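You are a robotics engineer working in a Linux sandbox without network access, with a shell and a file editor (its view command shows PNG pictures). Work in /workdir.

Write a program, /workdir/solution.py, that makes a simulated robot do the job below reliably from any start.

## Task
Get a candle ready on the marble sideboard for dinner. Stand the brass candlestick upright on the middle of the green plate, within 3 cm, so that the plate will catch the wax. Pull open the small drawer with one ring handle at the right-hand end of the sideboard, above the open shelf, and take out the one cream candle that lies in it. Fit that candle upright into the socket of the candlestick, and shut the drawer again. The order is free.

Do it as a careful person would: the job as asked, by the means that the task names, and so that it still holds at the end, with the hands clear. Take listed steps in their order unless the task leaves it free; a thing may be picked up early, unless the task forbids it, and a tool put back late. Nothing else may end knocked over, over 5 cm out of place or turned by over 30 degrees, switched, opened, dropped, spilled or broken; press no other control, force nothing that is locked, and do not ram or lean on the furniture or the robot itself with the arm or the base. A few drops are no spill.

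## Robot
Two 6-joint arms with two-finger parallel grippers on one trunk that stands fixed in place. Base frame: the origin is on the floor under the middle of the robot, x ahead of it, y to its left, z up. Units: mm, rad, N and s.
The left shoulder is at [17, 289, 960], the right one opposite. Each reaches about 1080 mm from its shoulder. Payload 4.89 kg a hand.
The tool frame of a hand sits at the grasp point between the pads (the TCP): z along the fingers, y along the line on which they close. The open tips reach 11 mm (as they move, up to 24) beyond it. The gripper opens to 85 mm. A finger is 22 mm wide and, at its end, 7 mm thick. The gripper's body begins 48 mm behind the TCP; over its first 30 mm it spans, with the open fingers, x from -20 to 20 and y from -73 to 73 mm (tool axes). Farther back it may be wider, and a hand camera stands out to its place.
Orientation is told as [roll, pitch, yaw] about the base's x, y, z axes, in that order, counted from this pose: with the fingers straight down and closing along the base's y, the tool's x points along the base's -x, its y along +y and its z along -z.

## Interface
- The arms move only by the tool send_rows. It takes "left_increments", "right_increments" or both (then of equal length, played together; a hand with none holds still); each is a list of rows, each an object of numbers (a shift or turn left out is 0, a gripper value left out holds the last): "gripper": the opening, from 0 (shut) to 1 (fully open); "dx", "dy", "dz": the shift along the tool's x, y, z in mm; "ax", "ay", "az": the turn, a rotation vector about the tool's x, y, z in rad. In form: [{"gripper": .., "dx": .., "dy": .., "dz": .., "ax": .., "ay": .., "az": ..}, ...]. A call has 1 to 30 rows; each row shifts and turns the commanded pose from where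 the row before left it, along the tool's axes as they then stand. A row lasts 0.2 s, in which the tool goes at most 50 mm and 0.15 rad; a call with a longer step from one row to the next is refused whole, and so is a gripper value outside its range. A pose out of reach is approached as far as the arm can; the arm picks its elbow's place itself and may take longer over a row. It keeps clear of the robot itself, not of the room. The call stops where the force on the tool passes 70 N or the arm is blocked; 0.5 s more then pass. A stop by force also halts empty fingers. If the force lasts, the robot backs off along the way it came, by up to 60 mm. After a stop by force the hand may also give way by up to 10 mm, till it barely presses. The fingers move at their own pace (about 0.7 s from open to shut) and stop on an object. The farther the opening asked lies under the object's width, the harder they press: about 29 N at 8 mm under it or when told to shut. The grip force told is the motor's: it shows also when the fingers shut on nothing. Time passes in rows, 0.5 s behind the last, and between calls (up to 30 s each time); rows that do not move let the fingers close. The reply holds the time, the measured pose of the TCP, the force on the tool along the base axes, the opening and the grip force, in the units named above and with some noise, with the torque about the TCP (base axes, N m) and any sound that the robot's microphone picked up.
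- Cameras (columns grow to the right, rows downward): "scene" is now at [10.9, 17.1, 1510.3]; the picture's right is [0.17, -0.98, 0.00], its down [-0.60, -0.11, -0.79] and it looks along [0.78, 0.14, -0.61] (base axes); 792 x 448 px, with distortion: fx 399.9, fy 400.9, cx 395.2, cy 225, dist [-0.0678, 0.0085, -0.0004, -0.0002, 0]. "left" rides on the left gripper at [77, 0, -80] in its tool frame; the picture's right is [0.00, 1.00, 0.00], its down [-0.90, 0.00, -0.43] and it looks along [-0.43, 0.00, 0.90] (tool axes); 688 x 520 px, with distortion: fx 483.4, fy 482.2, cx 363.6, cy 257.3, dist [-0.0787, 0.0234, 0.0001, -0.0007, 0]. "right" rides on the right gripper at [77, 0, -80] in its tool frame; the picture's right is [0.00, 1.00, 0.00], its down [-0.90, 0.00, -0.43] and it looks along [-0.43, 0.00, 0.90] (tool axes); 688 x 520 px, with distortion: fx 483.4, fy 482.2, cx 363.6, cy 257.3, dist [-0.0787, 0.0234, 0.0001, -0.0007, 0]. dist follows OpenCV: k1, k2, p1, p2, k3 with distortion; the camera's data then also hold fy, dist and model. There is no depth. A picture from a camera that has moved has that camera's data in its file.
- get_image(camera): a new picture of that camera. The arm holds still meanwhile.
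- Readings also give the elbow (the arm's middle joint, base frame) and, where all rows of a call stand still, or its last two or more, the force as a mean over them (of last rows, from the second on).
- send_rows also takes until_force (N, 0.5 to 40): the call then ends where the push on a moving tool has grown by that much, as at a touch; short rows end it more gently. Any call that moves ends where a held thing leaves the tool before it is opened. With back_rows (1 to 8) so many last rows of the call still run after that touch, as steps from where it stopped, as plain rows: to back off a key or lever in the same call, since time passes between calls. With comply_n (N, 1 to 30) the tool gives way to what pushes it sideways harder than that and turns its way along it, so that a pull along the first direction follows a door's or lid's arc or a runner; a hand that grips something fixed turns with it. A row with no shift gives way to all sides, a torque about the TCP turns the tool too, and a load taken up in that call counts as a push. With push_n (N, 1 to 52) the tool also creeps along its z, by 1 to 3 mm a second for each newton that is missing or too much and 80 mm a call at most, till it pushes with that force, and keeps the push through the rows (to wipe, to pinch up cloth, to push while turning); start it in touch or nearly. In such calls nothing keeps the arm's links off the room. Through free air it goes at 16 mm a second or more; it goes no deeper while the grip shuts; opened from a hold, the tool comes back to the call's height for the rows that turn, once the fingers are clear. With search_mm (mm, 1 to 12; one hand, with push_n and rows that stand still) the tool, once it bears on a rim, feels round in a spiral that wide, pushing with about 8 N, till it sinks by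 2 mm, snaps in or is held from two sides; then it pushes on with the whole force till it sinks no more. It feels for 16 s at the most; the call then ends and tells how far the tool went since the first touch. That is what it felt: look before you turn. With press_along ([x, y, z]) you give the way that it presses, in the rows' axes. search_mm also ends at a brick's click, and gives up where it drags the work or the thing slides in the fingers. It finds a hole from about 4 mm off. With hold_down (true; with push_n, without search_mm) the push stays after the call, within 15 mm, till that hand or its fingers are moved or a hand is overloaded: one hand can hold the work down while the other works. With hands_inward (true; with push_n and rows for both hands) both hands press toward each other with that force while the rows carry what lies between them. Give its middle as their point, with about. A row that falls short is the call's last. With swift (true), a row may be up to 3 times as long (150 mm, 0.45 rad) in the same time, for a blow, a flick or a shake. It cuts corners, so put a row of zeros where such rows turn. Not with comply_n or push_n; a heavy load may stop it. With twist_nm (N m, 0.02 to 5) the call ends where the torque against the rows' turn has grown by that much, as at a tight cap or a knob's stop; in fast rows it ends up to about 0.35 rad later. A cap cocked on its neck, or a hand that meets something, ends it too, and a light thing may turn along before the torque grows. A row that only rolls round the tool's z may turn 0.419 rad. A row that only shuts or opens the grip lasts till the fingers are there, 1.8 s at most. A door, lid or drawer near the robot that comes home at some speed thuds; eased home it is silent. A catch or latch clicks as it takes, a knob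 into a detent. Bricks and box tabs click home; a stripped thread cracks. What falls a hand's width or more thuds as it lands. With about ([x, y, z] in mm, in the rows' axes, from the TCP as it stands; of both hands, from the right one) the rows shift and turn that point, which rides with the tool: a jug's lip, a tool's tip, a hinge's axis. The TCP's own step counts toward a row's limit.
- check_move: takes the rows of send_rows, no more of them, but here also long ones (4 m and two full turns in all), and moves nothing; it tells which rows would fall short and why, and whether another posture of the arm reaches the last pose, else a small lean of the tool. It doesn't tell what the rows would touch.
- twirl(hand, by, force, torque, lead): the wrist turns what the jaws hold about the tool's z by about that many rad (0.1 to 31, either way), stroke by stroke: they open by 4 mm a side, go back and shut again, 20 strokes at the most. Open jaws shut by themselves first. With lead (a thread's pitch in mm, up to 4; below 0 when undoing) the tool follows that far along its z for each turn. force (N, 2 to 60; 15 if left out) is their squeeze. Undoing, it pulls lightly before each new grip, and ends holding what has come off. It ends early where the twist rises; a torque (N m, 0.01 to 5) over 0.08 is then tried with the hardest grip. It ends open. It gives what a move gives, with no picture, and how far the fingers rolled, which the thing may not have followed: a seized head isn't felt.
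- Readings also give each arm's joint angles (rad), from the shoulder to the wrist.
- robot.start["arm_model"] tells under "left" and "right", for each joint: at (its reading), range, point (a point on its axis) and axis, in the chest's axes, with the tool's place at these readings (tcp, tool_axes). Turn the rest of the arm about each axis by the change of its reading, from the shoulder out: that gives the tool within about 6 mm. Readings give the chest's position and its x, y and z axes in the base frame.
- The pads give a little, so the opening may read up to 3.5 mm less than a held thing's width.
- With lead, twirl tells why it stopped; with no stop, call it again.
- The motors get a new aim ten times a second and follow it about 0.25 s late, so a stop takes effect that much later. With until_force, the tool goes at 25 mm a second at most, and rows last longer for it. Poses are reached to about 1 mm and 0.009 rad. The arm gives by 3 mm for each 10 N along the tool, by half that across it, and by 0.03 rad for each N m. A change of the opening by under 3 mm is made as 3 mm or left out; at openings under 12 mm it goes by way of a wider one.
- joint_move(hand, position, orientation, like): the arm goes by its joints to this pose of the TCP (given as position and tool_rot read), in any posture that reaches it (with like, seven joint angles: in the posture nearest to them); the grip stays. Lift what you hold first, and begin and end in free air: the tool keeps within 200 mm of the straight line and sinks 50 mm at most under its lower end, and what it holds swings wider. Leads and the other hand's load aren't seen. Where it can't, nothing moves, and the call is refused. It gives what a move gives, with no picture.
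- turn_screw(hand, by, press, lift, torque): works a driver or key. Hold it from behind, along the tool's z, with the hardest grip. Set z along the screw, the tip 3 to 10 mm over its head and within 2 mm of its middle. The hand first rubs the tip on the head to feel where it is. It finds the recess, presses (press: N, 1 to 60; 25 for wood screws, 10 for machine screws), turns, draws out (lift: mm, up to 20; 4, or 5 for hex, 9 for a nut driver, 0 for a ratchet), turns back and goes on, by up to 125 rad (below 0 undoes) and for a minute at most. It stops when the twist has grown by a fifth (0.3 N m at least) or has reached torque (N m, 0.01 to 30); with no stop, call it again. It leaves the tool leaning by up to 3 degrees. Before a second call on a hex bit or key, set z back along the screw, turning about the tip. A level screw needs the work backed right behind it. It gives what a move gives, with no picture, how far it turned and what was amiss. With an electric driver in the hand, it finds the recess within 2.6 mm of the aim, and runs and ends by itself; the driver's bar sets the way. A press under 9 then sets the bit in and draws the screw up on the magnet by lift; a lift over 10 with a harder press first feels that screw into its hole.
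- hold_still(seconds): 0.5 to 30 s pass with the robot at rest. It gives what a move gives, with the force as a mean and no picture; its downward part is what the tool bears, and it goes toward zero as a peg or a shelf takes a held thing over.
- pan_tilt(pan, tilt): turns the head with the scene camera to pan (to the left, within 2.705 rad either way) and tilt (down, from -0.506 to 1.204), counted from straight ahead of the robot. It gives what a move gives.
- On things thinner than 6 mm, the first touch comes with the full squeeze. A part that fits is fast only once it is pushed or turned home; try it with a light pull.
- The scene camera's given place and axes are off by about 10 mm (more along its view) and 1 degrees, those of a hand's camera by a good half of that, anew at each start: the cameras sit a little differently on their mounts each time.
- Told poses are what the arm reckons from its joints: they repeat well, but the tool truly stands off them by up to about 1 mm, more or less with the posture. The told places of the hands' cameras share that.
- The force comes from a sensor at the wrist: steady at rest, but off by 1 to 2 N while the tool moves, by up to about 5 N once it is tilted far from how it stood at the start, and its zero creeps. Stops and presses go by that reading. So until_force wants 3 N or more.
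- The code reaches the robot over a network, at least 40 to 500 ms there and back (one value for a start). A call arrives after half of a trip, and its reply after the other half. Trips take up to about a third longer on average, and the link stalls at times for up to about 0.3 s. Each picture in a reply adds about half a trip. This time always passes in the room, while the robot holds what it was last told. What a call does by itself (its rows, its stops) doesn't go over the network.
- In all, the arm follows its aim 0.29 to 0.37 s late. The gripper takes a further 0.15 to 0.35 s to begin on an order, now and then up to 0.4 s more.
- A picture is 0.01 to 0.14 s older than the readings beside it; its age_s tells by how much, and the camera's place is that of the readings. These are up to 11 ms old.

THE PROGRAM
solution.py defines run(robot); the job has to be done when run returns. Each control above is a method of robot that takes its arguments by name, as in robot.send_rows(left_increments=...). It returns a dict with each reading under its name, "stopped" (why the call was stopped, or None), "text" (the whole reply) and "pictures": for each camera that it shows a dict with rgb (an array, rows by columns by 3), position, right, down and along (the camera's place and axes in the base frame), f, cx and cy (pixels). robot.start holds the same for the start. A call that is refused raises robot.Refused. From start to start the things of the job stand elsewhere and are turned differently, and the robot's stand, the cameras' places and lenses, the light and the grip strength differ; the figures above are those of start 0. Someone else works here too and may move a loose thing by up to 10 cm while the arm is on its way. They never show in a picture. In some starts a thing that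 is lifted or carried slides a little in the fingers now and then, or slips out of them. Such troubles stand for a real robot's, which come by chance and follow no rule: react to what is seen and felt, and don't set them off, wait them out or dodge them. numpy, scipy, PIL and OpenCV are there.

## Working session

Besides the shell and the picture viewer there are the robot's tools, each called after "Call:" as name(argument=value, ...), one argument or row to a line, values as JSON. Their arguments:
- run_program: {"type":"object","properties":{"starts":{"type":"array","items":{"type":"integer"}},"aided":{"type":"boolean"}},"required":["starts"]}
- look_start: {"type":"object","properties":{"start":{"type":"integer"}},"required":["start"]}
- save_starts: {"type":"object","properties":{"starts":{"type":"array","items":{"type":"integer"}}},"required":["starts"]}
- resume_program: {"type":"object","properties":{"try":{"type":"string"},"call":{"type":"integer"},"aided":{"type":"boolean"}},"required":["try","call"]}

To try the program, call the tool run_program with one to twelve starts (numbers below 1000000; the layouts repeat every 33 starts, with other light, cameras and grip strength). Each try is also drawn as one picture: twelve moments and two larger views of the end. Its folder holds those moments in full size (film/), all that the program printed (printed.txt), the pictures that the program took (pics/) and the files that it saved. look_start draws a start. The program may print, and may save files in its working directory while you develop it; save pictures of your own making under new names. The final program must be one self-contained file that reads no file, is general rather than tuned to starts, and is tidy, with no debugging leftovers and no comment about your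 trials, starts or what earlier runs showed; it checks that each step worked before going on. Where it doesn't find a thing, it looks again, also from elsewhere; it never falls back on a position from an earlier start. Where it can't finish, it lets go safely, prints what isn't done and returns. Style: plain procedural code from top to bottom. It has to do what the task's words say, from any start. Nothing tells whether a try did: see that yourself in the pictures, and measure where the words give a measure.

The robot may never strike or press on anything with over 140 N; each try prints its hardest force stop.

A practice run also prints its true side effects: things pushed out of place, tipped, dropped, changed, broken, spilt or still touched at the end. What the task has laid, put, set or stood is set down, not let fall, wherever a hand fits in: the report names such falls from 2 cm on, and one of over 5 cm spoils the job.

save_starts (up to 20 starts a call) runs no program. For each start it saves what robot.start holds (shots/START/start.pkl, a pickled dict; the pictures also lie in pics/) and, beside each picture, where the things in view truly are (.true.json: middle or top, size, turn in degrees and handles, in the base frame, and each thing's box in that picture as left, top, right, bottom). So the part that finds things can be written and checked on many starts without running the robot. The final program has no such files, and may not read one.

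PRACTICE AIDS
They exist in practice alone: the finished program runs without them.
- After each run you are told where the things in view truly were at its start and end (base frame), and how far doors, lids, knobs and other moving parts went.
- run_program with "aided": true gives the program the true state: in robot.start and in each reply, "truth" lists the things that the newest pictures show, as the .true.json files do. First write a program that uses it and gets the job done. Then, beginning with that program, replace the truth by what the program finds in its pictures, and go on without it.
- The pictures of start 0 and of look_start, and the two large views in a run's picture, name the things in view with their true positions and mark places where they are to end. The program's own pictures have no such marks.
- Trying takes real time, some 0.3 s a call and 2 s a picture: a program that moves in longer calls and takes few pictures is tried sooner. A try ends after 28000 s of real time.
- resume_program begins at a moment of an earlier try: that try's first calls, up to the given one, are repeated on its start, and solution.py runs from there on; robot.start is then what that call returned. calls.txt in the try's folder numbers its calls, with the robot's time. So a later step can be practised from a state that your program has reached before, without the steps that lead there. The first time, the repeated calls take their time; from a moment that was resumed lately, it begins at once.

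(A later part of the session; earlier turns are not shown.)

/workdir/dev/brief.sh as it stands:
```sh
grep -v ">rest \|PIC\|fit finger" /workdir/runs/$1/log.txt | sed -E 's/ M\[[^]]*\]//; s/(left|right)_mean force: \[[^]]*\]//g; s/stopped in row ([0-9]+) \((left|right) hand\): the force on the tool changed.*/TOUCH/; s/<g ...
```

```bash
cd /workdir; cat dev/p1_motion.py; cat dev/p2_vision.py
```

```text
"""Stand the candlestick on the plate, fetch the candle from the drawer, fit it and shut the drawer."""
from itertools import product
from types import SimpleNamespace as Record

import cv2
import numpy as np
from scipy.ndimage import gaussian_filter1d
from scipy.spatial.transform import Rotation

deg = np.radians
UP = np.array([0., 0., 1.])

# The robot (mm).
SIDE = {"left": -1., "right": 1.}
OTHER = {"left": "right", "right": "left"}
FINGERS_DOWN = np.diag([-1., 1., -1.])
UPPER_ARM, FOREARM, WRIST_SHIFT, WRIST_LINK, HAND_LENGTH = 425., 392., 134., 100., 242.
WIDE_OPEN, FINGER_TIP = 85., 11.
CAMERA_AT = np.array([77., 0., -80.])
CAMERA_AXES = np.array([[0., -.9012, -.4334], [1., 0., 0.], [0., -.4334, .9012]])
HAND_BALLS = np.array([[0, 0, -275, 45], [0, 0, -235, 48], [0, 0, -190, 45], [0, 0, -150, 43], [0, 0, -110, 43],
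                       [0, 45, -70, 30], [0, -45, -70, 30], [0, 0, -70, 30], [77, 0, -88, 27], [45, 0, -105, 27],
                       [0, 50, -30, 20], [0, -50, -30, 20], [0, 46, 3, 14], [0, -46, 3, 14]], float)
NO_LOAD = np.zeros((0, 4))
PARKED = np.array([-.5, -.6, 2.05, 1.45, 1.57, 0.])

# The sizes of the things (mm). Round things are given as (height, radius) along their axis.
TOP = 930.
SLAB, SLAB_FRONT, SLAB_END = 22., 5.5, 203.5
RING_HEIGHT, RING_RADIUS, RING_TUBE = 832., 24.5, 3.3
DRAWER_HALF_WIDTH, DRAWER_FLOOR, DRAWER_RIM, DRAWER_PULL = 170., 793., 880., 385.
PLATE_RADIUS, PLATE_RIM, PLATE_FLOOR = 99.5, 19., 6.
STICK = np.array([[0, 52], [5.8, 53.5], [10.3, 40], [21.9, 20.2], [33.8, 10.8], [44.8, 15.7], [55.7, 8.8], [89.3, 11.8],
                  [99.6, 16.8], [107.5, 9], [115.3, 25.4], [118.5, 26.7], [120.4, 15.8], [147.2, 15.9], [151.5, 18.8]])
STICK_HEIGHT, STICK_STEM, FOOT_RADIUS, SOCKET_DEPTH = 152., 88., 53., 32.
CANDLE = np.array([[0, 10.5], [3, 11.4], [30, 11.7], [40, 13.7], [112, 13.3], [182, 12.8], [252, 11.8], [328, 10.6],
                   [343, 8.4], [355, 4.4]])
CANDLE_LENGTH, CANDLE_MIDDLE, CANDLE_RADIUS = 356., 160., 13.
URNS = [(413., 265.), (413., 1050.)]


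class Trouble(Exception):
    """A step that could not be done."""


# ---------------------------------------------------------------- geometry

def unit(v):
    v = np.asarray(v, float)
    return v / np.maximum(np.linalg.norm(v, axis=-1, keepdims=True), 1e-12)


def length(v):
    return float(np.linalg.norm(v))


def flat(v):
    return np.asarray(v) * [1., 1., 0.]


def level(heading):
    return np.array([np.cos(heading), np.sin(heading), 0.])


def heading_of(v):
    return float(np.arctan2(v[1], v[0]))


def turn(vector):
    return Rotation.from_rotvec(vector).as_matrix()


def turn_vector(R):
    return Rotation.from_matrix(R).as_rotvec()


def turn_between(a, b):
    axis = np.cross(a, b)
    return turn(unit(axis) * np.arctan2(length(axis), a @ b))


def axes_at(heading):
    return np.column_stack([level(heading), np.cross(UP, level(heading)), UP])


def axes_along(z):
    return turn_between(UP, z)


def compose(a, b):
    """The pose b, given in the frame of the pose a."""
    return a[0] + a[1] @ b[0], a[1] @ b[1]


def inverse(a):
    return -a[1].T @ a[0], a[1].T


def hand_axes(heading, pitch):
    """Tool axes for fingers that point along heading and pitch below level, closing sideways."""
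    z = level(heading) * np.cos(pitch) - UP * np.sin(pitch)
    y = np.cross(UP, level(heading))
    return np.column_stack([np.cross(y, z), y, z])


def camera_pose(target, heading, pitch, distance):
    """The tool pose at which the hand's camera looks at target along heading and pitch below level."""
    R = hand_axes(heading, pitch + np.arcsin(-CAMERA_AXES[0, 2]))
    return target - R @ (CAMERA_AXES[:, 2] * distance + CAMERA_AT), R


# ---------------------------------------------------------------- the arms and the room

def joints_for(bot, hand, p, R):
    """Joint angles, elbow up, for one or many tool poses; NaN where they are out of reach."""
    s, p = SIDE[hand], np.atleast_2d(p)
    R = np.broadcast_to(R, (len(p), 3, 3))
    z = R[:, :, 2]
    wrist = p - HAND_LENGTH * z - bot.base[hand]
    with np.errstate(invalid="ignore"):
        swing = np.arctan2(wrist[:, 1], wrist[:, 0]) - np.arcsin(s * WRIST_SHIFT / np.hypot(wrist[:, 0], wrist[:, 1]))
        out = np.stack([np.cos(swing), np.sin(swing), 0 * swing], 1)
        bend = np.arccos(np.clip(s * (z * np.cross(UP, out)).sum(1), -1, 1))
        droop = np.arctan2(-(z * out).sum(1), -z[:, 2])
        link = out * np.cos(droop)[:, None] - UP * np.sin(droop)[:, None]
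        end = wrist - WRIST_LINK * link
        far, high = (end * out).sum(1), end[:, 2]
        elbow = np.arccos((far ** 2 + high ** 2 - UPPER_ARM ** 2 - FOREARM ** 2) / (2 * UPPER_ARM * FOREARM))
        lean = np.arctan2(far, high) - np.arctan2(FOREARM * np.sin(elbow), UPPER_ARM + FOREARM * np.cos(elbow))
        roll = s * np.arctan2((link * R[:, :, 1]).sum(1), -(link * R[:, :, 0]).sum(1))
    return np.stack([s * swing, lean, elbow, lean + elbow - droop, bend, roll], 1)


def arm_chain(bot, hand, q):
    """Tool places, tool axes and the corners of the arm for rows of joint angles."""
    s, q = SIDE[hand], np.atleast_2d(q)
    swing, lean, elbow, wrist, bend, roll = q.T[:, :, None]
    out = np.concatenate([np.cos(swing), s * np.sin(swing), 0 * swing], 1)
    inward = s * np.cross(UP, out)
    droop = lean + elbow - wrist
    upper = UPPER_ARM * (out * np.sin(lean) + UP * np.cos(lean))
    fore = FOREARM * (out * np.sin(lean + elbow) + UP * np.cos(lean + elbow))
    link = out * np.cos(droop) - UP * np.sin(droop)
    z = inward * np.cos(bend) - (UP * np.cos(droop) + out * np.sin(droop)) * np.sin(bend)
    x = -link * np.cos(roll) - s * np.cross(z, link) * np.sin(roll)
    aside = WRIST_SHIFT * inward
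    corners = bot.base[hand] + np.stack([aside, aside + upper, upper, upper + fore, upper + fore + aside,
                                         upper + fore + aside + WRIST_LINK * link], 1)
    return corners[:, -1] + HAND_LENGTH * z, np.stack([x, np.cross(z, x), z], 2), corners


def arm_balls(bot, hand, q):
    """Balls (middles, radii) that cover the arm, the hand and its load; the first nine are the upper arm."""
    p, R, corners = arm_chain(bot, hand, q)
    middles, radii = [], []
    for i, (count, first, last) in enumerate([(7, 65, 60), (2, 65, 65), (7, 58, 42), (3, 48, 45), (2, 45, 45)]):
        t = np.linspace(0, 1, count)[None, :, None]
        middles.append(corners[:, i, None] * (1 - t) + corners[:, i + 1, None] * t)
        radii.append(np.linspace(first, last, count))
    carried = np.vstack([HAND_BALLS, bot.load[hand]])
    middles.append(p[:, None] + np.einsum("nij,kj->nki", R, carried[:, :3]))
    return np.concatenate(middles, 1), np.concatenate(radii + [carried[:, 3]])


def box_distance(P, low, high):
    beyond = np.maximum(np.array(low) - P, P - np.array(high))
    return np.linalg.norm(np.maximum(beyond, 0), axis=-1) + np.minimum(beyond.max(-1), 0)


def post_distance(P, foot, radius, low, high):
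    beyond = np.stack([np.linalg.norm((P - foot)[..., :2], axis=-1) - radius,
                       np.maximum(low - P[..., 2], P[..., 2] - high)], -1)
    return np.linalg.norm(np.maximum(beyond, 0), axis=-1) + np.minimum(beyond.max(-1), 0)


def room_distance(bot, P, ignore=()):
    """How far points are from the furniture, the things on it and the robot's trunk."""
    gaps = [box_distance(P, (-130, -560, 730), (185, 560, 800)), post_distance(P, np.zeros(3), 110, 0, 800),
            post_distance(P, np.array([-90., 0, 0]), 30, 0, 1450), post_distance(P, np.array([-80., 0, 0]), 135, 1420, 1600)]
    if bot.board is not None:
        local = (P - bot.board[0]) @ bot.board[1]
        gaps += [box_distance(local, (0, -200, 0), (600, 3000, TOP + bot.clutter)), 540 - local[..., 0],
                 box_distance(local, (-500, -1200, 0), (600, -420, 1000))]
        if bot.drawer_out > 5 and "drawer" not in ignore:
            gaps.append(box_distance(local, (-bot.drawer_out, -DRAWER_HALF_WIDTH, 775), (0, DRAWER_HALF_WIDTH, DRAWER_RIM)))
    gaps += [post_distance(P, *post) for name, posts in bot.things.items() if name not in ignore for post in posts]
    return np.min(gaps, 0)


def clearance(bot, hand, q, ignore=()):
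    """The least gap round the arm for rows of joint angles; far below 0 where the joints can't take them."""
    q = np.atleast_2d(q)
    usable = ((q > bot.limits[hand][:, 0]) & (q < bot.limits[hand][:, 1])).all(1)
    P, radii = arm_balls(bot, hand, np.nan_to_num(q))
    gap = (room_distance(bot, P, ignore) - radii).min(1)
    others, other_radii = arm_balls(bot, OTHER[hand], joints(bot, OTHER[hand]))
    between = np.linalg.norm(P[:, :, None] - others[0], axis=-1) - radii[:, None] - other_radii
    own = np.linalg.norm(P[:, 17:, None] - P[:, None, :7], axis=-1) - radii[17:, None] - radii[:7]
    plinth = post_distance(P[:, 13:], bot.base[hand], 80, 800, 1030) - radii[13:]
    wrist_out = np.linalg.norm((P[:, 20] - bot.base[hand])[:, :2], axis=1) - WRIST_SHIFT - 20
    gap = np.min([gap, between.min((1, 2)) - 15, own.min((1, 2)) + 15, plinth.min(1), wrist_out], 0)
    return np.where(usable, gap, -1000.)


def joint_path(a, b):
    return np.linspace(a, b, int(np.abs(b - a).max() / .05) + 2)


def plan(bot, hand, goal):
    """Joint angles along a free way to goal: straight if that is free, else by one or two places between."""
    here = joints(bot, hand)
    here = np.clip(here, bot.limits[hand][:, 0] + 1e-3, bot.limits[hand][:, 1] - 1e-3)
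    ends = np.array([here, goal])
    end_gaps = clearance(bot, hand, ends)

    def free(a, b):
        path = joint_path(a, b)
        away = np.abs(path[:, None] - ends).max(2)
        needed = np.minimum(30., (end_gaps - 4 + 60 * away).min(1))
        return all((clearance(bot, hand, path[k::4]) >= needed[k::4]).all() for k in range(min(4, len(path))))

    if free(here, goal):
        return joint_path(here, goal)
    chance = np.random.default_rng(0)
    between = here + (goal - here) * chance.random((1500, 1))
    between += chance.normal(size=between.shape) * chance.uniform(.1, .7, (len(between), 1))
    between = between[clearance(bot, hand, between) > 45]
    between = between[np.argsort(np.linalg.norm(between - here, axis=1) + np.linalg.norm(between - goal, axis=1))]
    reached, reaching = [], []
    for via in between[:250]:
        first, last = free(here, via), free(via, goal)
        if first and last:
            return np.vstack([joint_path(here, via), joint_path(via, goal)[1:]])
        reached += [via] * first
        reaching += [via] * last
    for a, b in product(reached[:15], reaching[:15]):
        if free(a, b):
            return np.vstack([joint_path(here, a), joint_path(a, b)[1:], joint_path(b, goal)[1:]])
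    return None


# ---------------------------------------------------------------- moving

def connect(robot):
    """Everything that the program knows about the robot and the room."""
    start = robot.start
    bot = Record(robot=robot, now=dict(start), aim={}, base={}, limits={}, mount={}, mount_quality={}, load={}, way_back={},
                 things={}, board=None, clutter=STICK_HEIGHT, drawer_out=0., plate=None, stick=None, candle_fitted=False)
    for hand in SIDE:
        model = start["arm_model"][hand]
        bot.base[hand] = np.array(start["chest position"]) + np.array(model["point"][0]) @ np.array(start["chest axes"])
        limits = np.delete(np.array(model["range"]), 2, 0) + [.04, -.04]
        limits[2, 0], limits[4] = .2, (.3, 2.8)
        bot.limits[hand] = limits
        bot.aim[hand] = pose(bot, hand)
        bot.load[hand] = NO_LOAD
        bot.mount_quality[hand] = .68
    return bot


def pose(bot, hand):
    return (np.array(bot.now[hand + "_position"], float),
            Rotation.from_euler("xyz", bot.now[hand + "_tool_rot"]).as_matrix() @ FINGERS_DOWN)


def joints(bot, hand):
    return np.delete(np.array(bot.now[hand + "_joint angles"], float), 2)


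def opening(bot, hand):
    return bot.now[hand + "_opening"]


def send(bot, hand, rows, **options):
    reply = bot.robot.send_rows(**{hand + "_increments": rows}, **options)
    bot.now.update(reply)
    return reply["stopped"]


def follow(bot, hand, poses, step=45., spin=.14, width=None, **options):
    """Move the tool along straight lines through poses. Returns why it stopped early, or None."""
    (p0, R0), rows, aims = bot.aim[hand], [], []
    for p1, R1 in poses:
        twist = turn_vector(R0.T @ R1)
        count = max(1, int(np.ceil(max(length(p1 - p0) / step, length(twist) / spin))))
        for i in range(count):
            way = (R0 @ turn(twist * i / count)).T @ (p1 - p0)
            rows.append(dict(zip(("dx", "dy", "dz", "ax", "ay", "az"), (np.r_[way, twist] / count).tolist())))
            aims.append((p0 + (p1 - p0) * (i + 1) / count, R0 @ turn(twist * (i + 1) / count)))
        p0, R0 = p1, R1
    if width is not None:
        rows[0]["gripper"] = width / WIDE_OPEN
    for first in range(0, len(rows), 30):
        stopped = send(bot, hand, rows[first:first + 30], **options)
        p, R = bot.aim[hand] = aims[first:first + 30][-1]
        reached, axes = pose(bot, hand)
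        if stopped or length(reached - p) > 6 or length(turn_vector(R.T @ axes)) > .04:
            bot.aim[hand] = reached, axes
        if stopped or length(reached - p) > 15:
            return stopped or "fell short"
    return None


def move(bot, hand, p, R=None, **options):
    return follow(bot, hand, [(p, bot.aim[hand][1] if R is None else R)], **options)


def shift(bot, hand, by, **options):
    return move(bot, hand, bot.aim[hand][0] + by, **options)


def set_fingers(bot, hand, width):
    send(bot, hand, [{"gripper": width / WIDE_OPEN}])
    return opening(bot, hand)


def rest(bot, seconds=.5):
    bot.now.update(bot.robot.hold_still(seconds=seconds))


def travel(bot, hand, p, R, step=45., spin=.14, **options):
    """Go to a pose by a planned free way. Returns why it didn't get there, or None."""
    goal = joints_for(bot, hand, p, R)[0]
    path = plan(bot, hand, goal) if clearance(bot, hand, goal)[0] > -100 else None
    if path is None:
        return "no free way"
    places, axes, _ = arm_chain(bot, hand, path)
    poses, last = [], 0
    for i in range(1, len(path) - 1):
        if length(places[i + 1] - places[last]) > step or length(turn_vector(axes[last].T @ axes[i + 1])) > spin:
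            poses.append((places[i], axes[i]))
            last = i
    return follow(bot, hand, poses + [(p, R)], step, spin, **options)


def line_clearance(bot, hand, poses, ignore=()):
    """The least gap along straight lines through poses."""
    places, axes = [poses[0][0]], [poses[0][1]]
    for (p0, R0), (p1, R1) in zip(poses, poses[1:]):
        twist = turn_vector(R0.T @ R1)
        for t in np.linspace(0, 1, int(max(length(p1 - p0) / 25, length(twist) / .1)) + 2)[1:]:
            places.append(p0 + (p1 - p0) * t)
            axes.append(R0 @ turn(twist * t))
    q = joints_for(bot, hand, np.array(places), np.array(axes))
    if len(q) > 1 and not np.abs(np.diff(q, axis=0)).max() < .6:
        return -1000.
    return float(clearance(bot, hand, q, ignore).min())


def park(bot, hand):
    """Fold the arm back, out of the way and out of the head's view."""
    places, axes, _ = arm_chain(bot, hand, PARKED)
    if length(pose(bot, hand)[0] - places[0]) > 10:
        stopped = travel(bot, hand, places[0], axes[0], width=WIDE_OPEN)
        if stopped:
            raise Trouble(f"the {hand} arm could not draw back: {stopped}")


def steer(bot, hand, point, goal):
    """Bring a point that rides with the tool to goal, as nearly as the arm can."""
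    for gain in (1., .7, .5, .5, .5, .5):
        rest(bot)
        p, R = pose(bot, hand)
        miss = goal - p - R @ point
        log('miss', miss)
        if length(flat(miss)) < .45 and abs(miss[2]) < 1.2 or shift(bot, hand, gain * miss, step=10):
            return


# ---------------------------------------------------------------- measuring in pictures

def make_view(picture, mount=None):
    """A picture with its lens and place. mount is the camera's shift and turn away from its told place."""
    at = np.array(picture["position"], float)
    axes = Rotation.from_matrix(np.column_stack([picture["right"], picture["down"], picture["along"]])).as_matrix()
    if mount is not None:
        at, axes = compose((at, axes), mount)
    return Record(rgb=picture["rgb"].astype(np.float32), at=at, axes=axes, dist=[float(k) for k in picture["dist"]],
                  focal=(float(picture["f"]), float(picture["fy"])), centre=(float(picture["cx"]), float(picture["cy"])))


def project(view, P):
    """The pixels at which points appear."""
    across, down, depth = (view.axes.T @ (P - view.at).reshape(-1, 3).T).astype(np.float32)
    x, y = across / np.maximum(depth, .1), down / np.maximum(depth, .1)
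    k1, k2, p1, p2, k3 = view.dist
    r2 = np.minimum(x * x + y * y, 3.)
    bulge = 1 + r2 * (k1 + r2 * (k2 + r2 * k3)) + 2 * (p1 * y + p2 * x)
    pixels = [(x * bulge + p2 * r2) * view.focal[0] + view.centre[0], (y * bulge + p1 * r2) * view.focal[1] + view.centre[1]]
    return np.clip(np.stack(pixels, -1), -9999, 9999).reshape(P.shape[:-1] + (2,))


def in_picture(view, P, margin=4):
    pixels = project(view, P)
    return ((pixels > margin) & (pixels < np.array(view.rgb.shape[1::-1]) - 1 - margin)).all(-1)


def sample(view, image, P, border=cv2.BORDER_REPLICATE):
    """The image at a table of points."""
    return cv2.remap(image, project(view, P), None, cv2.INTER_LINEAR, borderMode=border, borderValue=np.nan)


def brass(rgb):
    return np.clip(((rgb[..., 0] - rgb[..., 2]) / (rgb.sum(-1) + 30) - .1) / .25, 0, 1)


def green(rgb):
    return np.clip((rgb[..., 1] - rgb[..., 0]) / (rgb.sum(-1) + 30) / .14, 0, 1)


def pale(rgb):
    return np.log(np.maximum(2 * rgb[..., 2] - rgb[..., 0], 0) + 50)


def bright(rgb):
    return np.log(rgb.mean(-1) + 25)


def dark(rgb):
    return -bright(rgb)


def straight_outline(view, p, R, edges):
    """Points and outward normals along edges (from, to, outward, count), given in the axes R at p."""
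    points, normals = [], []
    for a, b, outward, count in edges:
        P = p + np.linspace(a, b, count) @ R.T
        N = unit(np.cross(P - view.at, P[-1] - P[0]))
        points.append(P)
        normals.append(N * np.sign(N @ R @ outward)[:, None])
    return np.concatenate(points), np.concatenate(normals)


def circle_outline(view, middle, R, radius, angles):
    """Points and outward normals on a circle round the third of the axes R."""
    outward = np.outer(np.cos(angles), R[:, 0]) + np.outer(np.sin(angles), R[:, 1])
    P = middle + radius * outward
    N = unit(np.cross(P - view.at, np.cross(R[:, 2], outward)))
    return P, N * np.sign((N * outward).sum(1))[:, None]


def round_outline(view, foot, axis, profile, count):
    """Points and outward normals on the silhouette of a turned thing."""
    heights, radii = profile.T
    eye_height = (view.at - foot) @ axis
    toward = view.at - foot - eye_height * axis
    slopes = np.diff(radii) / np.diff(heights)
    grazing = np.arccos(np.clip((radii[:-1] + slopes * (eye_height - heights[:-1])) / length(toward), -1, 1))
    ends = np.pi * np.array([eye_height < heights[0], eye_height > heights[-1]])
    corners = np.stack([heights.repeat(2), radii.repeat(2), np.r_[ends[0], grazing.repeat(2), ends[1]]], 1)
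    steps = np.diff(corners, axis=0)
    way = np.r_[0, np.cumsum(np.sqrt(steps[:, 0] ** 2 + steps[:, 1] ** 2 + (corners[1:, 1] * steps[:, 2]) ** 2) + 1e-6)]
    along = (np.arange(count) + .5) / count * way[-1] + [[0], [1e-3]]
    h, r, angle = (np.interp(along, way, column)[..., None] for column in corners.T)
    points, normals = [], []
    for side in (-1, 1):
        P, ahead = foot + h * axis + r * (np.cos(angle) * unit(toward) + side * np.sin(angle) * np.cross(axis, unit(toward)))
        points.append(P)
        normals.append(side * unit(np.cross(P - view.at, ahead - P)))
    P, N = np.concatenate(points), np.concatenate(normals)
    probes = (P + 1.5 * N - foot)[:, None] + unit(P - view.at)[:, None] * np.linspace(-200, 200, 161)[:, None]
    probe_heights = probes @ axis
    probe_radii = np.linalg.norm(probes - probe_heights[..., None] * axis, axis=-1)
    clear = (probe_radii > np.interp(probe_heights, heights, radii, 0, 0)).all(1)
    return P[clear], N[clear]


def finger_outline(view, p, R):
    edges = []
    for s in (-1, 1):
        inner, tip = s * WIDE_OPEN / 2, FINGER_TIP
        edges += [((-11, inner, tip - 22), (-11, inner, tip - 7), (0, -s, 0), 12),
                  ((-5, inner, tip), (5, inner, tip), (0, -s, 0), 10),
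                  ((9.3, inner + s, tip - 1.3), (9.3, inner + 5.5 * s, tip - 1.3), (0, 0, 1), 8),
                  ((11, inner + 1.3 * s, tip - 33), (11, inner + 1.3 * s, tip - 7), (0, s, 0), 12),
                  ((11, inner + 6.5 * s, tip - 33), (11, inner + 6.5 * s, tip - 17), (0, -s, 0), 8),
                  ((11, inner + 2 * s, tip - 37.5), (11, inner + 6 * s, tip - 37.5), (0, 0, 1), 4)]
    return straight_outline(view, p, R, edges)


def slab_outline(view, p, R):
    end = TOP - SLAB * ((view.at - p) @ R[:, 1] < -SLAB_END)
    front = TOP - SLAB * ((view.at - p) @ R[:, 0] < 0)
    return straight_outline(view, p, R, [((-SLAB_FRONT, 15 - SLAB_END, front), (-SLAB_FRONT, 700, front), (-1, 0, 0), 60),
                                         ((15, -SLAB_END, end), (450, -SLAB_END, end), (0, -1, 0), 36)])


def ring_outline(view, p, R):
    angles = np.linspace(.5, 2 * np.pi - .5, 44)
    P, N = circle_outline(view, p, R[:, [2, 1, 0]], RING_RADIUS, angles)
    return np.vstack([P + RING_TUBE * N, P - RING_TUBE * N]), np.vstack([N, -N])


def plate_outline(view, p, R):
    return circle_outline(view, p + PLATE_RIM * R[:, 2], R, PLATE_RADIUS, np.linspace(0, 2 * np.pi, 90, endpoint=False))


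def stick_outline(view, p, R):
    return round_outline(view, p, R[:, 2], STICK, 120)


def clear_stick_outline(view, p, R):
    """The candlestick's outline where no other brass stands behind it."""
    P, N = stick_outline(view, p, R)
    clear = brass(sample(view, view.rgb, (P + 5 * N)[None]))[0] < .75
    return P[clear], N[clear]


def candle_outline(view, p, R):
    return round_outline(view, p, R[:, 2], CANDLE, 120)


def candle_part_outline(view, p, R, low, high):
    P, N = round_outline(view, p, R[:, 2], CANDLE, 300)
    heights = (P - p) @ R[:, 2]
    return P[(heights > low) & (heights < high)], N[(heights > low) & (heights < high)]


def butt_outline(view, p, R):
    return candle_part_outline(view, p, R, -1, 115)


def fitted_outline(view, p, R):
    return candle_part_outline(view, p, R, SOCKET_DEPTH + 2, 250)


def grid(*spans):
    """All sums of whole steps along directions; a span is (direction, reach, step)."""
    lines = [np.outer(np.arange(-(reach // step), reach // step + 1) * step, way) for way, reach, step in spans]
    return np.array([np.sum(parts, 0) for parts in product(*lines)])


def search(views, kind, outline, poses, shifts, gap):
    """The pose, among poses moved by shifts, at which the outline has the most of kind inside and the least outside."""
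    images, best = [kind(cv2.GaussianBlur(view.rgb, (0, 0), 1.)) for view in views], (-np.inf, None)
    for p, R in poses:
        scores = np.zeros(len(shifts))
        for view, image in zip(views, images):
            P, N = outline(view, p, R)
            every = 1 + len(P) // 90
            inside, outside = (sample(view, image, shifts[:, None] + (P + side * gap * N)[::every], cv2.BORDER_CONSTANT)
                               for side in (-1, 1))
            scores += np.nan_to_num(np.clip(inside - outside, -.8, .8)).mean(1)
        if scores.max() > best[0]:
            best = scores.max(), (p + shifts[scores.argmax()], R)
    return best[1]


def edge_offsets(view, kind, P, N, reach, finest=.4):
    """For each outline point: how many pixels outward the edge lies, how clear it is, and a pixel's size there."""
    pixel = np.maximum(1 / np.linalg.norm(project(view, P + N) - project(view, P), axis=1), finest)
    offsets = np.arange(-reach - 2.5, reach + 2.6, .5)
    colours = sample(view, view.rgb, P[:, None] + N[:, None] * (pixel[:, None] * offsets)[..., None])
    slope = np.linalg.norm(gaussian_filter1d(colours, 1.6, axis=1, order=1), axis=2)[:, 4:-4]
    likeness = kind(gaussian_filter1d(colours, 1.6, axis=1))
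    score = slope * np.clip((likeness[:, :-8] - likeness[:, 8:]) / .25, .1, 1)
    rows, peak = np.arange(len(P)), score[:, 1:-1].argmax(1) + 1
    before, at, after = (slope[rows, peak + k] for k in (-1, 0, 1))
    fraction = np.clip(.5 * (after - before) / np.maximum(2 * at - before - after, 1e-6), -1, 1)
    return offsets[peak + 4] + .5 * fraction, np.clip(score[rows, peak] / 4, 0, 1), pixel


def fit(views, kind, outline, rough, slack, reaches=(8, 4, 2.5), finest=.4):
    """Move an outline onto the edges in the views. slack is its freedom along and round its own axes (mm, degrees).

    Returns the pose and the share of the outline in sight that lies on a clear edge."""
    (p0, R0), slack = rough, np.r_[slack[:3], deg(slack[3:])]
    p, R, x = p0, R0, np.zeros(6)
    for reach in reaches:
        parts = []
        for view in views:
            P, N = outline(view, p, R)
            seen = in_picture(view, P)
            if seen.sum() < 15:
                return rough, 0.
            offsets, weights, pixel = edge_offsets(view, kind, P[seen], N[seen], reach, finest)
            leverage = np.hstack([N @ R0, np.cross(P - p, N) @ R0])[seen] * slack / pixel[:, None]
            parts.append((leverage, offsets, weights))
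        leverage, offsets, weights = map(np.concatenate, zip(*parts))
        step = np.zeros(6)
        for scale in np.geomspace(reach, max(.7, reach / 5), 6):
            trust = weights / (1 + ((offsets - leverage @ step) / scale) ** 2) ** 2
            step = np.linalg.solve(leverage.T @ (leverage * trust[:, None]) + np.eye(6), leverage.T @ (trust * offsets) - x)
        x = x + step
        p, R = p0 + R0 @ (x * slack)[:3], R0 @ turn((x * slack)[3:])
    return (p, R), float(np.mean((np.abs(offsets - leverage @ step) < 1.3) & (weights > .5)))


def corrected(view, seen, true):
    """The view with its camera moved so that a thing that it shows at the pose seen comes to lie at the pose true."""
    at, axes = compose(compose(true, inverse(seen)), (view.at, view.axes))
    return Record(**{**vars(view), "at": at, "axes": axes})


def camera_mount(picture):
    """How a hand's camera sits off its told place, from the open fingers in its picture; and how sure that is."""
    view = make_view(picture)
    tool = compose((view.at, view.axes), inverse((CAMERA_AT, CAMERA_AXES)))
    rough = search([view], dark, finger_outline, [tool], grid(*[(way, 18, 1.5) for way in view.axes.T]), 1.2)
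    seen, quality = fit([view], dark, finger_outline, rough, (8, 8, 8, .6, .6, .6), (8, 4, 2.5, 2.5), finest=0)
    better = corrected(view, seen, tool)
    return compose(inverse((view.at, view.axes)), (better.at, better.axes)), quality
```

```bash
cd /workdir; sh dev/brief.sh 023_start158 200 | sed -n 1,42p | cut -c1-200; sh dev/brief.sh 023_start158 200 | sed -n 100,124p; grep -n -i "ring\|drawer" runs/023_start158/log.txt | head -40
```

```text
1 survey>park>travel t3 r [343.2, -420.7, 1116.1] F[-0.2, 0.3, 0.0] op85.2/0.1  
2 survey>park>travel t6 l [343.5, 421.2, 1115.6] F[0.4, 0.0, 0.2] op85.2/0.1  
   # fit slab 0.98 [ 754.89 -203.65    0.  ] err 
   # fit plate 0.81 [ 870.58 -176.49  928.35] err 
   # fit clear_stick 0.95 [941.64  72.35 925.9 ] err 
5 survey>views_of>travel t12 r [528.8, -236.4, 1115.6] F[0.3, 0.4, 0.8] op85.2/0.0  
   # fit slab 0.92 [ 752.68 -195.2     0.  ] err 
   # fit ring 0.82 [ 754.95 -196.52  828.63] err 
8 survey>park>travel t17 r [343.1, -421.5, 1115.7] F[0.6, 0.1, 0.0] op85.2/0.1  
9 stand_stick>find>views_of>travel t21 r [745.0, -213.3, 1185.6] F[0.4, -0.3, 0.4] op85.2/0.0  
   # fit plate 1.0 [ 879.1  -165.21  926.72] err 
   # fit clear_stick 0.49 [949.24  85.81 926.9 ] err 
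   # fit clear_stick 0.49 [949.28  85.86 926.86] err 
14 stand_stick>park>travel t29 r [342.8, -421.2, 1115.8] F[-0.1, 0.0, 0.1] op85.2/0.0  
15 stand_stick>find>views_of>travel t34 l [820.9, 119.7, 1180.0] F[0.0, 0.7, 0.7] op85.2/0.2  
   # fit clear_stick 0.94 [948.3   85.21 929.3 ] err 
18 stand_stick>park>travel t41 l [343.1, 421.0, 1115.8] F[0.3, -0.2, 0.0] op85.2/0.1  
19 stand_stick>take_stick>travel t46 l [831.9, 112.5, 1067.1] F[-2.2, 2.6, 3.3] op85.2/0.0  
   # fit clear_stick 0.66 [947.68  85.25 930.22] err 
22 stand_stick>take_stick>move t50 l [894.3, 98.2, 1040.8] F[-1.8, 2.8, 3.1] op85.2/0.0  
   # fit clear_stick 0.67 [948.06  85.14 930.26] err 
25 stand_stick>take_stick>move t55 l [948.0, 85.2, 1018.8] F[-1.6, 3.0, 3.1] op85.2/0.1 {'until_force': 6} 
27 stand_stick>take_stick>set_fingers t57 l [948.0, 85.5, 1018.7] F[-2.2, 3.7, 3.1] op26.4/27.5   
28 stand_stick>carry_stick>move t59 l [949.3, 85.6, 1074.4] F[-1.6, 3.0, -3.2] op26.4/27.7  
29 stand_stick>carry_stick>move t62 l [879.4, -165.4, 1073.9] F[-0.5, 3.0, -3.7] op26.4/27.8  
30 stand_stick>carry_stick>views_of>travel t66 r [719.1, -246.9, 1134.7] F[-0.1, 0.7, 0.9] op85.2/0.0  
   # fit plate 0.77 [ 880.23 -163.98  927.59] err 
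33 stand_stick>carry_stick>set_stick_down>lower_stick>move t69 l [880.1, -164.7, 1074.7] F[-1.1, 3.5, -3.5] op26.4/27.8   
35 stand_stick>carry_stick>set_stick_down>lower_stick>move t74 l [880.1, -165.2, 1024.7] F[-1.4, 3.6, -0.6] op26.4/27.5 {'until_force': 4} TOUCH
37 stand_stick>carry_stick>back_away>set_fingers t76 l [880.0, -165.3, 1025.4] F[-1.3, 3.1, 2.4] op84.8/0.0   
38 stand_stick>carry_stick>back_away t79 l [773.2, -108.0, 1072.7] F[-1.1, 2.9, 2.1] op84.8/0.0  
39 stand_stick>park>travel t84 l [339.9, 419.6, 1115.2] F[0.4, 0.3, 0.5] op84.8/0.0  
40 stand_stick>find>views_of>travel t86 r [755.9, -202.4, 1186.3] F[0.3, 0.2, 0.5] op85.2/0.1  
   # fit plate 0.91 [ 879.21 -165.13  926.51] err 
   # fit clear_stick 0.92 [ 882.48 -165.02  932.82] err 
45 stand_stick>park>travel t94 r [343.5, -421.0, 1115.7] F[0.4, 0.1, 0.0] op85.2/0.0  
46 open_drawer>look_at_ring>travel t98 r [685.3, -197.2, 862.6] F[-1.3, 1.9, 2.5] op85.2/0.1  
   # fit ring 0.88 [ 757.52 -196.92  831.94] err 
49 open_drawer t101 r [744.5, -197.2, 838.7] F[-2.7, 1.6, 1.6] op75.2/0.1  
50 open_drawer>set_fingers t103 r [740.1, -196.1, 840.3] F[-16.1, 0.5, 4.8] op55.6/27.4   
51 open_drawer t104 r [718.7, -196.0, 854.0] F[-8.4, 4.7, -4.3] op55.6/27.9  
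52 open_drawer t111 r [345.2, -195.9, 865.4] F[4.1, 9.0, 2.5] op55.6/28.3  
   # nudge 0 depth 32.24 [  0.32   0.38 -32.24] stopped in row 5 (ri
106 fit_candle>back_away>set_fingers t212 r [868.4, -177.4, 1212.3] F[-3.4, 3.7, 0.5] op85.2/0.1   
107 fit_candle>back_away t214 r [782.7, -269.7, 1244.4] F[-3.2, 3.3, -0.1] op85.2/0.0  
108 fit_candle>park>travel t219 r [341.3, -420.1, 1118.3] F[0.0, 0.3, -0.1] op85.2/0.1  
109 fit_candle>views_of>travel t222 l [678.0, -25.2, 1195.5] F[-0.5, 2.6, 1.6] op84.8/0.0  
   # fit clear_stick 0.79 [ 879.37 -165.99  936.14] err 
   # fit fitted 1.0 [ 879.32 -166.12 1056.24] err 
112 fit_candle>park>travel t228 l [339.8, 420.3, 1114.9] F[0.1, -0.1, -0.2] op84.8/0.1  
113 shut_drawer>travel t231 r [340.1, -126.1, 980.2] F[0.6, 0.2, 0.3] op0.0/21.9  
114 shut_drawer>move t237 r [339.4, -126.0, 860.5] F[0.7, 0.4, 0.8] op0.0/21.5 {'until_force': 8} 
115 shut_drawer t253 r [725.8, -126.5, 847.5] F[-5.4, 1.1, 2.1] op0.0/18.7 {'until_force': 25} 
116 shut_drawer>move t260 r [736.7, -126.3, 847.5] F[-2.2, 1.2, 2.1] op0.0/18.4 {'until_force': 15} TOUCH
117 shut_drawer>shift>move t261 r [676.9, -126.6, 877.6] F[-1.2, 2.1, 1.5] op0.0/21.7  
118 shut_drawer>travel t263 r [706.1, -127.1, 968.4] F[-0.7, 1.6, 1.7] op0.0/22.6  
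119 shut_drawer>move t268 r [706.7, -127.2, 848.4] F[-1.1, 1.8, 2.2] op0.0/21.9 {'until_force': 8} 
120 shut_drawer t274 r [727.5, -126.7, 847.6] F[-1.4, 1.5, 1.6] op0.0/21.6 {'until_force': 25} 
121 shut_drawer>move t280 r [736.7, -127.1, 847.7] F[-3.0, 1.6, 2.0] op0.0/18.0 {'until_force': 15} TOUCH
122 shut_drawer>shift>move t282 r [676.8, -127.8, 876.9] F[-1.2, 1.8, 1.8] op0.0/22.2  
123 shut_drawer>travel t283 r [706.6, -127.6, 968.1] F[-1.0, 1.4, 1.6] op0.0/22.4  
124 shut_drawer>move t289 r [706.6, -127.1, 847.9] F[-1.8, 1.7, 2.5] op0.0/22.8 {'until_force': 8} 
125 shut_drawer t295 r [727.4, -127.3, 846.9] F[-1.7, 1.8, 1.7] op0.0/22.2 {'until_force': 25} 
126 shut_drawer>move t301 r [736.8, -127.0, 846.6] F[-2.8, 1.8, 2.0] op0.0/22.5 {'until_force': 15} TOUCH
127 shut_drawer>shift>move t303 r [677.1, -126.4, 876.4] F[-1.9, 2.0, 1.7] op0.0/21.4  
   # cpu 24.66
15:   # fit ring 0.82 [ 754.95 -196.52  828.63] err 
64:46 open_drawer>look_at_ring>travel t98 r [685.3, -197.2, 862.6] F[-1.3, 1.9, 2.5] M[-0.16, 0.29, -0.31] op85.2/0.1  
65:47 open_drawer>look_at_ring>look>rest t99 r [685.4, -197.0, 862.4] F[-1.6, 1.6, 2.3] M[-0.14, 0.26, -0.28] op85.2/0.1 {'seconds': 0.5} left_mean force: [-0.05, 0.21, -0.15] right_mean force: [-1.24, 1.77, 2.41]
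66:48 open_drawer>look_at_ring>look PIC right
67:   # fit ring 0.88 [ 757.52 -196.92  831.94] err 
68:49 open_drawer t101 r [744.5, -197.2, 838.7] F[-2.7, 1.6, 1.6] M[-0.18, 0.22, -0.29] op75.2/0.1  
69:50 open_drawer>set_fingers t103 r [740.1, -196.1, 840.3] F[-16.1, 0.5, 4.8] M[0.31, 0.21, 0.31] op55.6/27.4  left_mean force: [-0.09, 0.18, -0.04] right_mean force: [-12.68, 2.5, 4.11]
70:51 open_drawer t104 r [718.7, -196.0, 854.0] F[-8.4, 4.7, -4.3] M[-0.1, 0.42, -0.31] op55.6/27.9  
71:52 open_drawer t111 r [345.2, -195.9, 865.4] F[4.1, 9.0, 2.5] M[-0.31, -0.02, -0.39] op55.6/28.3  
72:53 open_drawer>set_fingers t113 r [345.1, -195.9, 865.3] F[0.3, 0.4, 0.9] M[-0.06, 0.09, -0.04] op75.2/0.0  left_mean force: [-0.29, 0.24, -0.05] right_mean force: [0.35, 0.38, 0.7]
73:54 open_drawer>shift>move t114 r [344.4, -197.9, 1023.4] F[-0.1, 0.3, 0.4] M[-0.04, 0.01, -0.06] op75.2/0.1  
74:55 open_drawer>park>travel t116 r [343.7, -421.6, 1116.4] F[-0.3, 0.2, 0.1] M[-0.02, -0.02, -0.03] op85.2/0.0  
161:113 shut_drawer>travel t231 r [340.1, -126.1, 980.2] F[0.6, 0.2, 0.3] M[-0.01, 0.08, -0.02] op0.0/21.9  
162:114 shut_drawer>move t237 r [339.4, -126.0, 860.5] F[0.7, 0.4, 0.8] M[-0.07, 0.13, -0.03] op0.0/21.5 {'until_force': 8} 
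163:115 shut_drawer t253 r [725.8, -126.5, 847.5] F[-5.4, 1.1, 2.1] M[-0.16, 0.3, -0.31] op0.0/18.7 {'until_force': 25} 
164:116 shut_drawer>move t260 r [736.7, -126.3, 847.5] F[-2.2, 1.2, 2.1] M[-0.14, 0.24, -0.27] op0.0/18.4 {'until_force': 15} stopped in row 30 (right hand): the force on the tool changed by as much as was asked; the commanded pose now lies on the row's line, as far along as the tool got
165:117 shut_drawer>shift>move t261 r [676.9, -126.6, 877.6] F[-1.2, 2.1, 1.5] M[-0.16, 0.18, -0.35] op0.0/21.7  
166:118 shut_drawer>travel t263 r [706.1, -127.1, 968.4] F[-0.7, 1.6, 1.7] M[-0.15, 0.22, -0.28] op0.0/22.6  
167:119 shut_drawer>move t268 r [706.7, -127.2, 848.4] F[-1.1, 1.8, 2.2] M[-0.16, 0.26, -0.3] op0.0/21.9 {'until_force': 8} 
168:120 shut_drawer t274 r [727.5, -126.7, 847.6] F[-1.4, 1.5, 1.6] M[-0.14, 0.17, -0.28] op0.0/21.6 {'until_force': 25} 
169:121 shut_drawer>move t280 r [736.7, -127.1, 847.7] F[-3.0, 1.6, 2.0] M[-0.17, 0.21, -0.27] op0.0/18.0 {'until_force': 15} stopped in row 26 (right hand): the force on the tool changed by as much as was asked; the commanded pose now lies on the row's line, as far along as the tool got
170:122 shut_drawer>shift>move t282 r [676.8, -127.8, 876.9] F[-1.2, 1.8, 1.8] M[-0.14, 0.22, -0.33] op0.0/22.2  
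171:123 shut_drawer>travel t283 r [706.6, -127.6, 968.1] F[-1.0, 1.4, 1.6] M[-0.15, 0.2, -0.27] op0.0/22.4  
172:124 shut_drawer>move t289 r [706.6, -127.1, 847.9] F[-1.8, 1.7, 2.5] M[-0.15, 0.24, -0.27] op0.0/22.8 {'until_force': 8} 
173:125 shut_drawer t295 r [727.4, -127.3, 846.9] F[-1.7, 1.8, 1.7] M[-0.17, 0.17, -0.32] op0.0/22.2 {'until_force': 25} 
174:126 shut_drawer>move t301 r [736.8, -127.0, 846.6] F[-2.8, 1.8, 2.0] M[-0.15, 0.27, -0.29] op0.0/22.5 {'until_force': 15} stopped in row 26 (right hand): the force on the tool changed by as much as was asked; the commanded pose now lies on the row's line, as far along as the tool got
175:127 shut_drawer>shift>move t303 r [677.1, -126.4, 876.4] F[-1.9, 2.0, 1.7] M[-0.16, 0.17, -0.34] op0.0/21.4  
```

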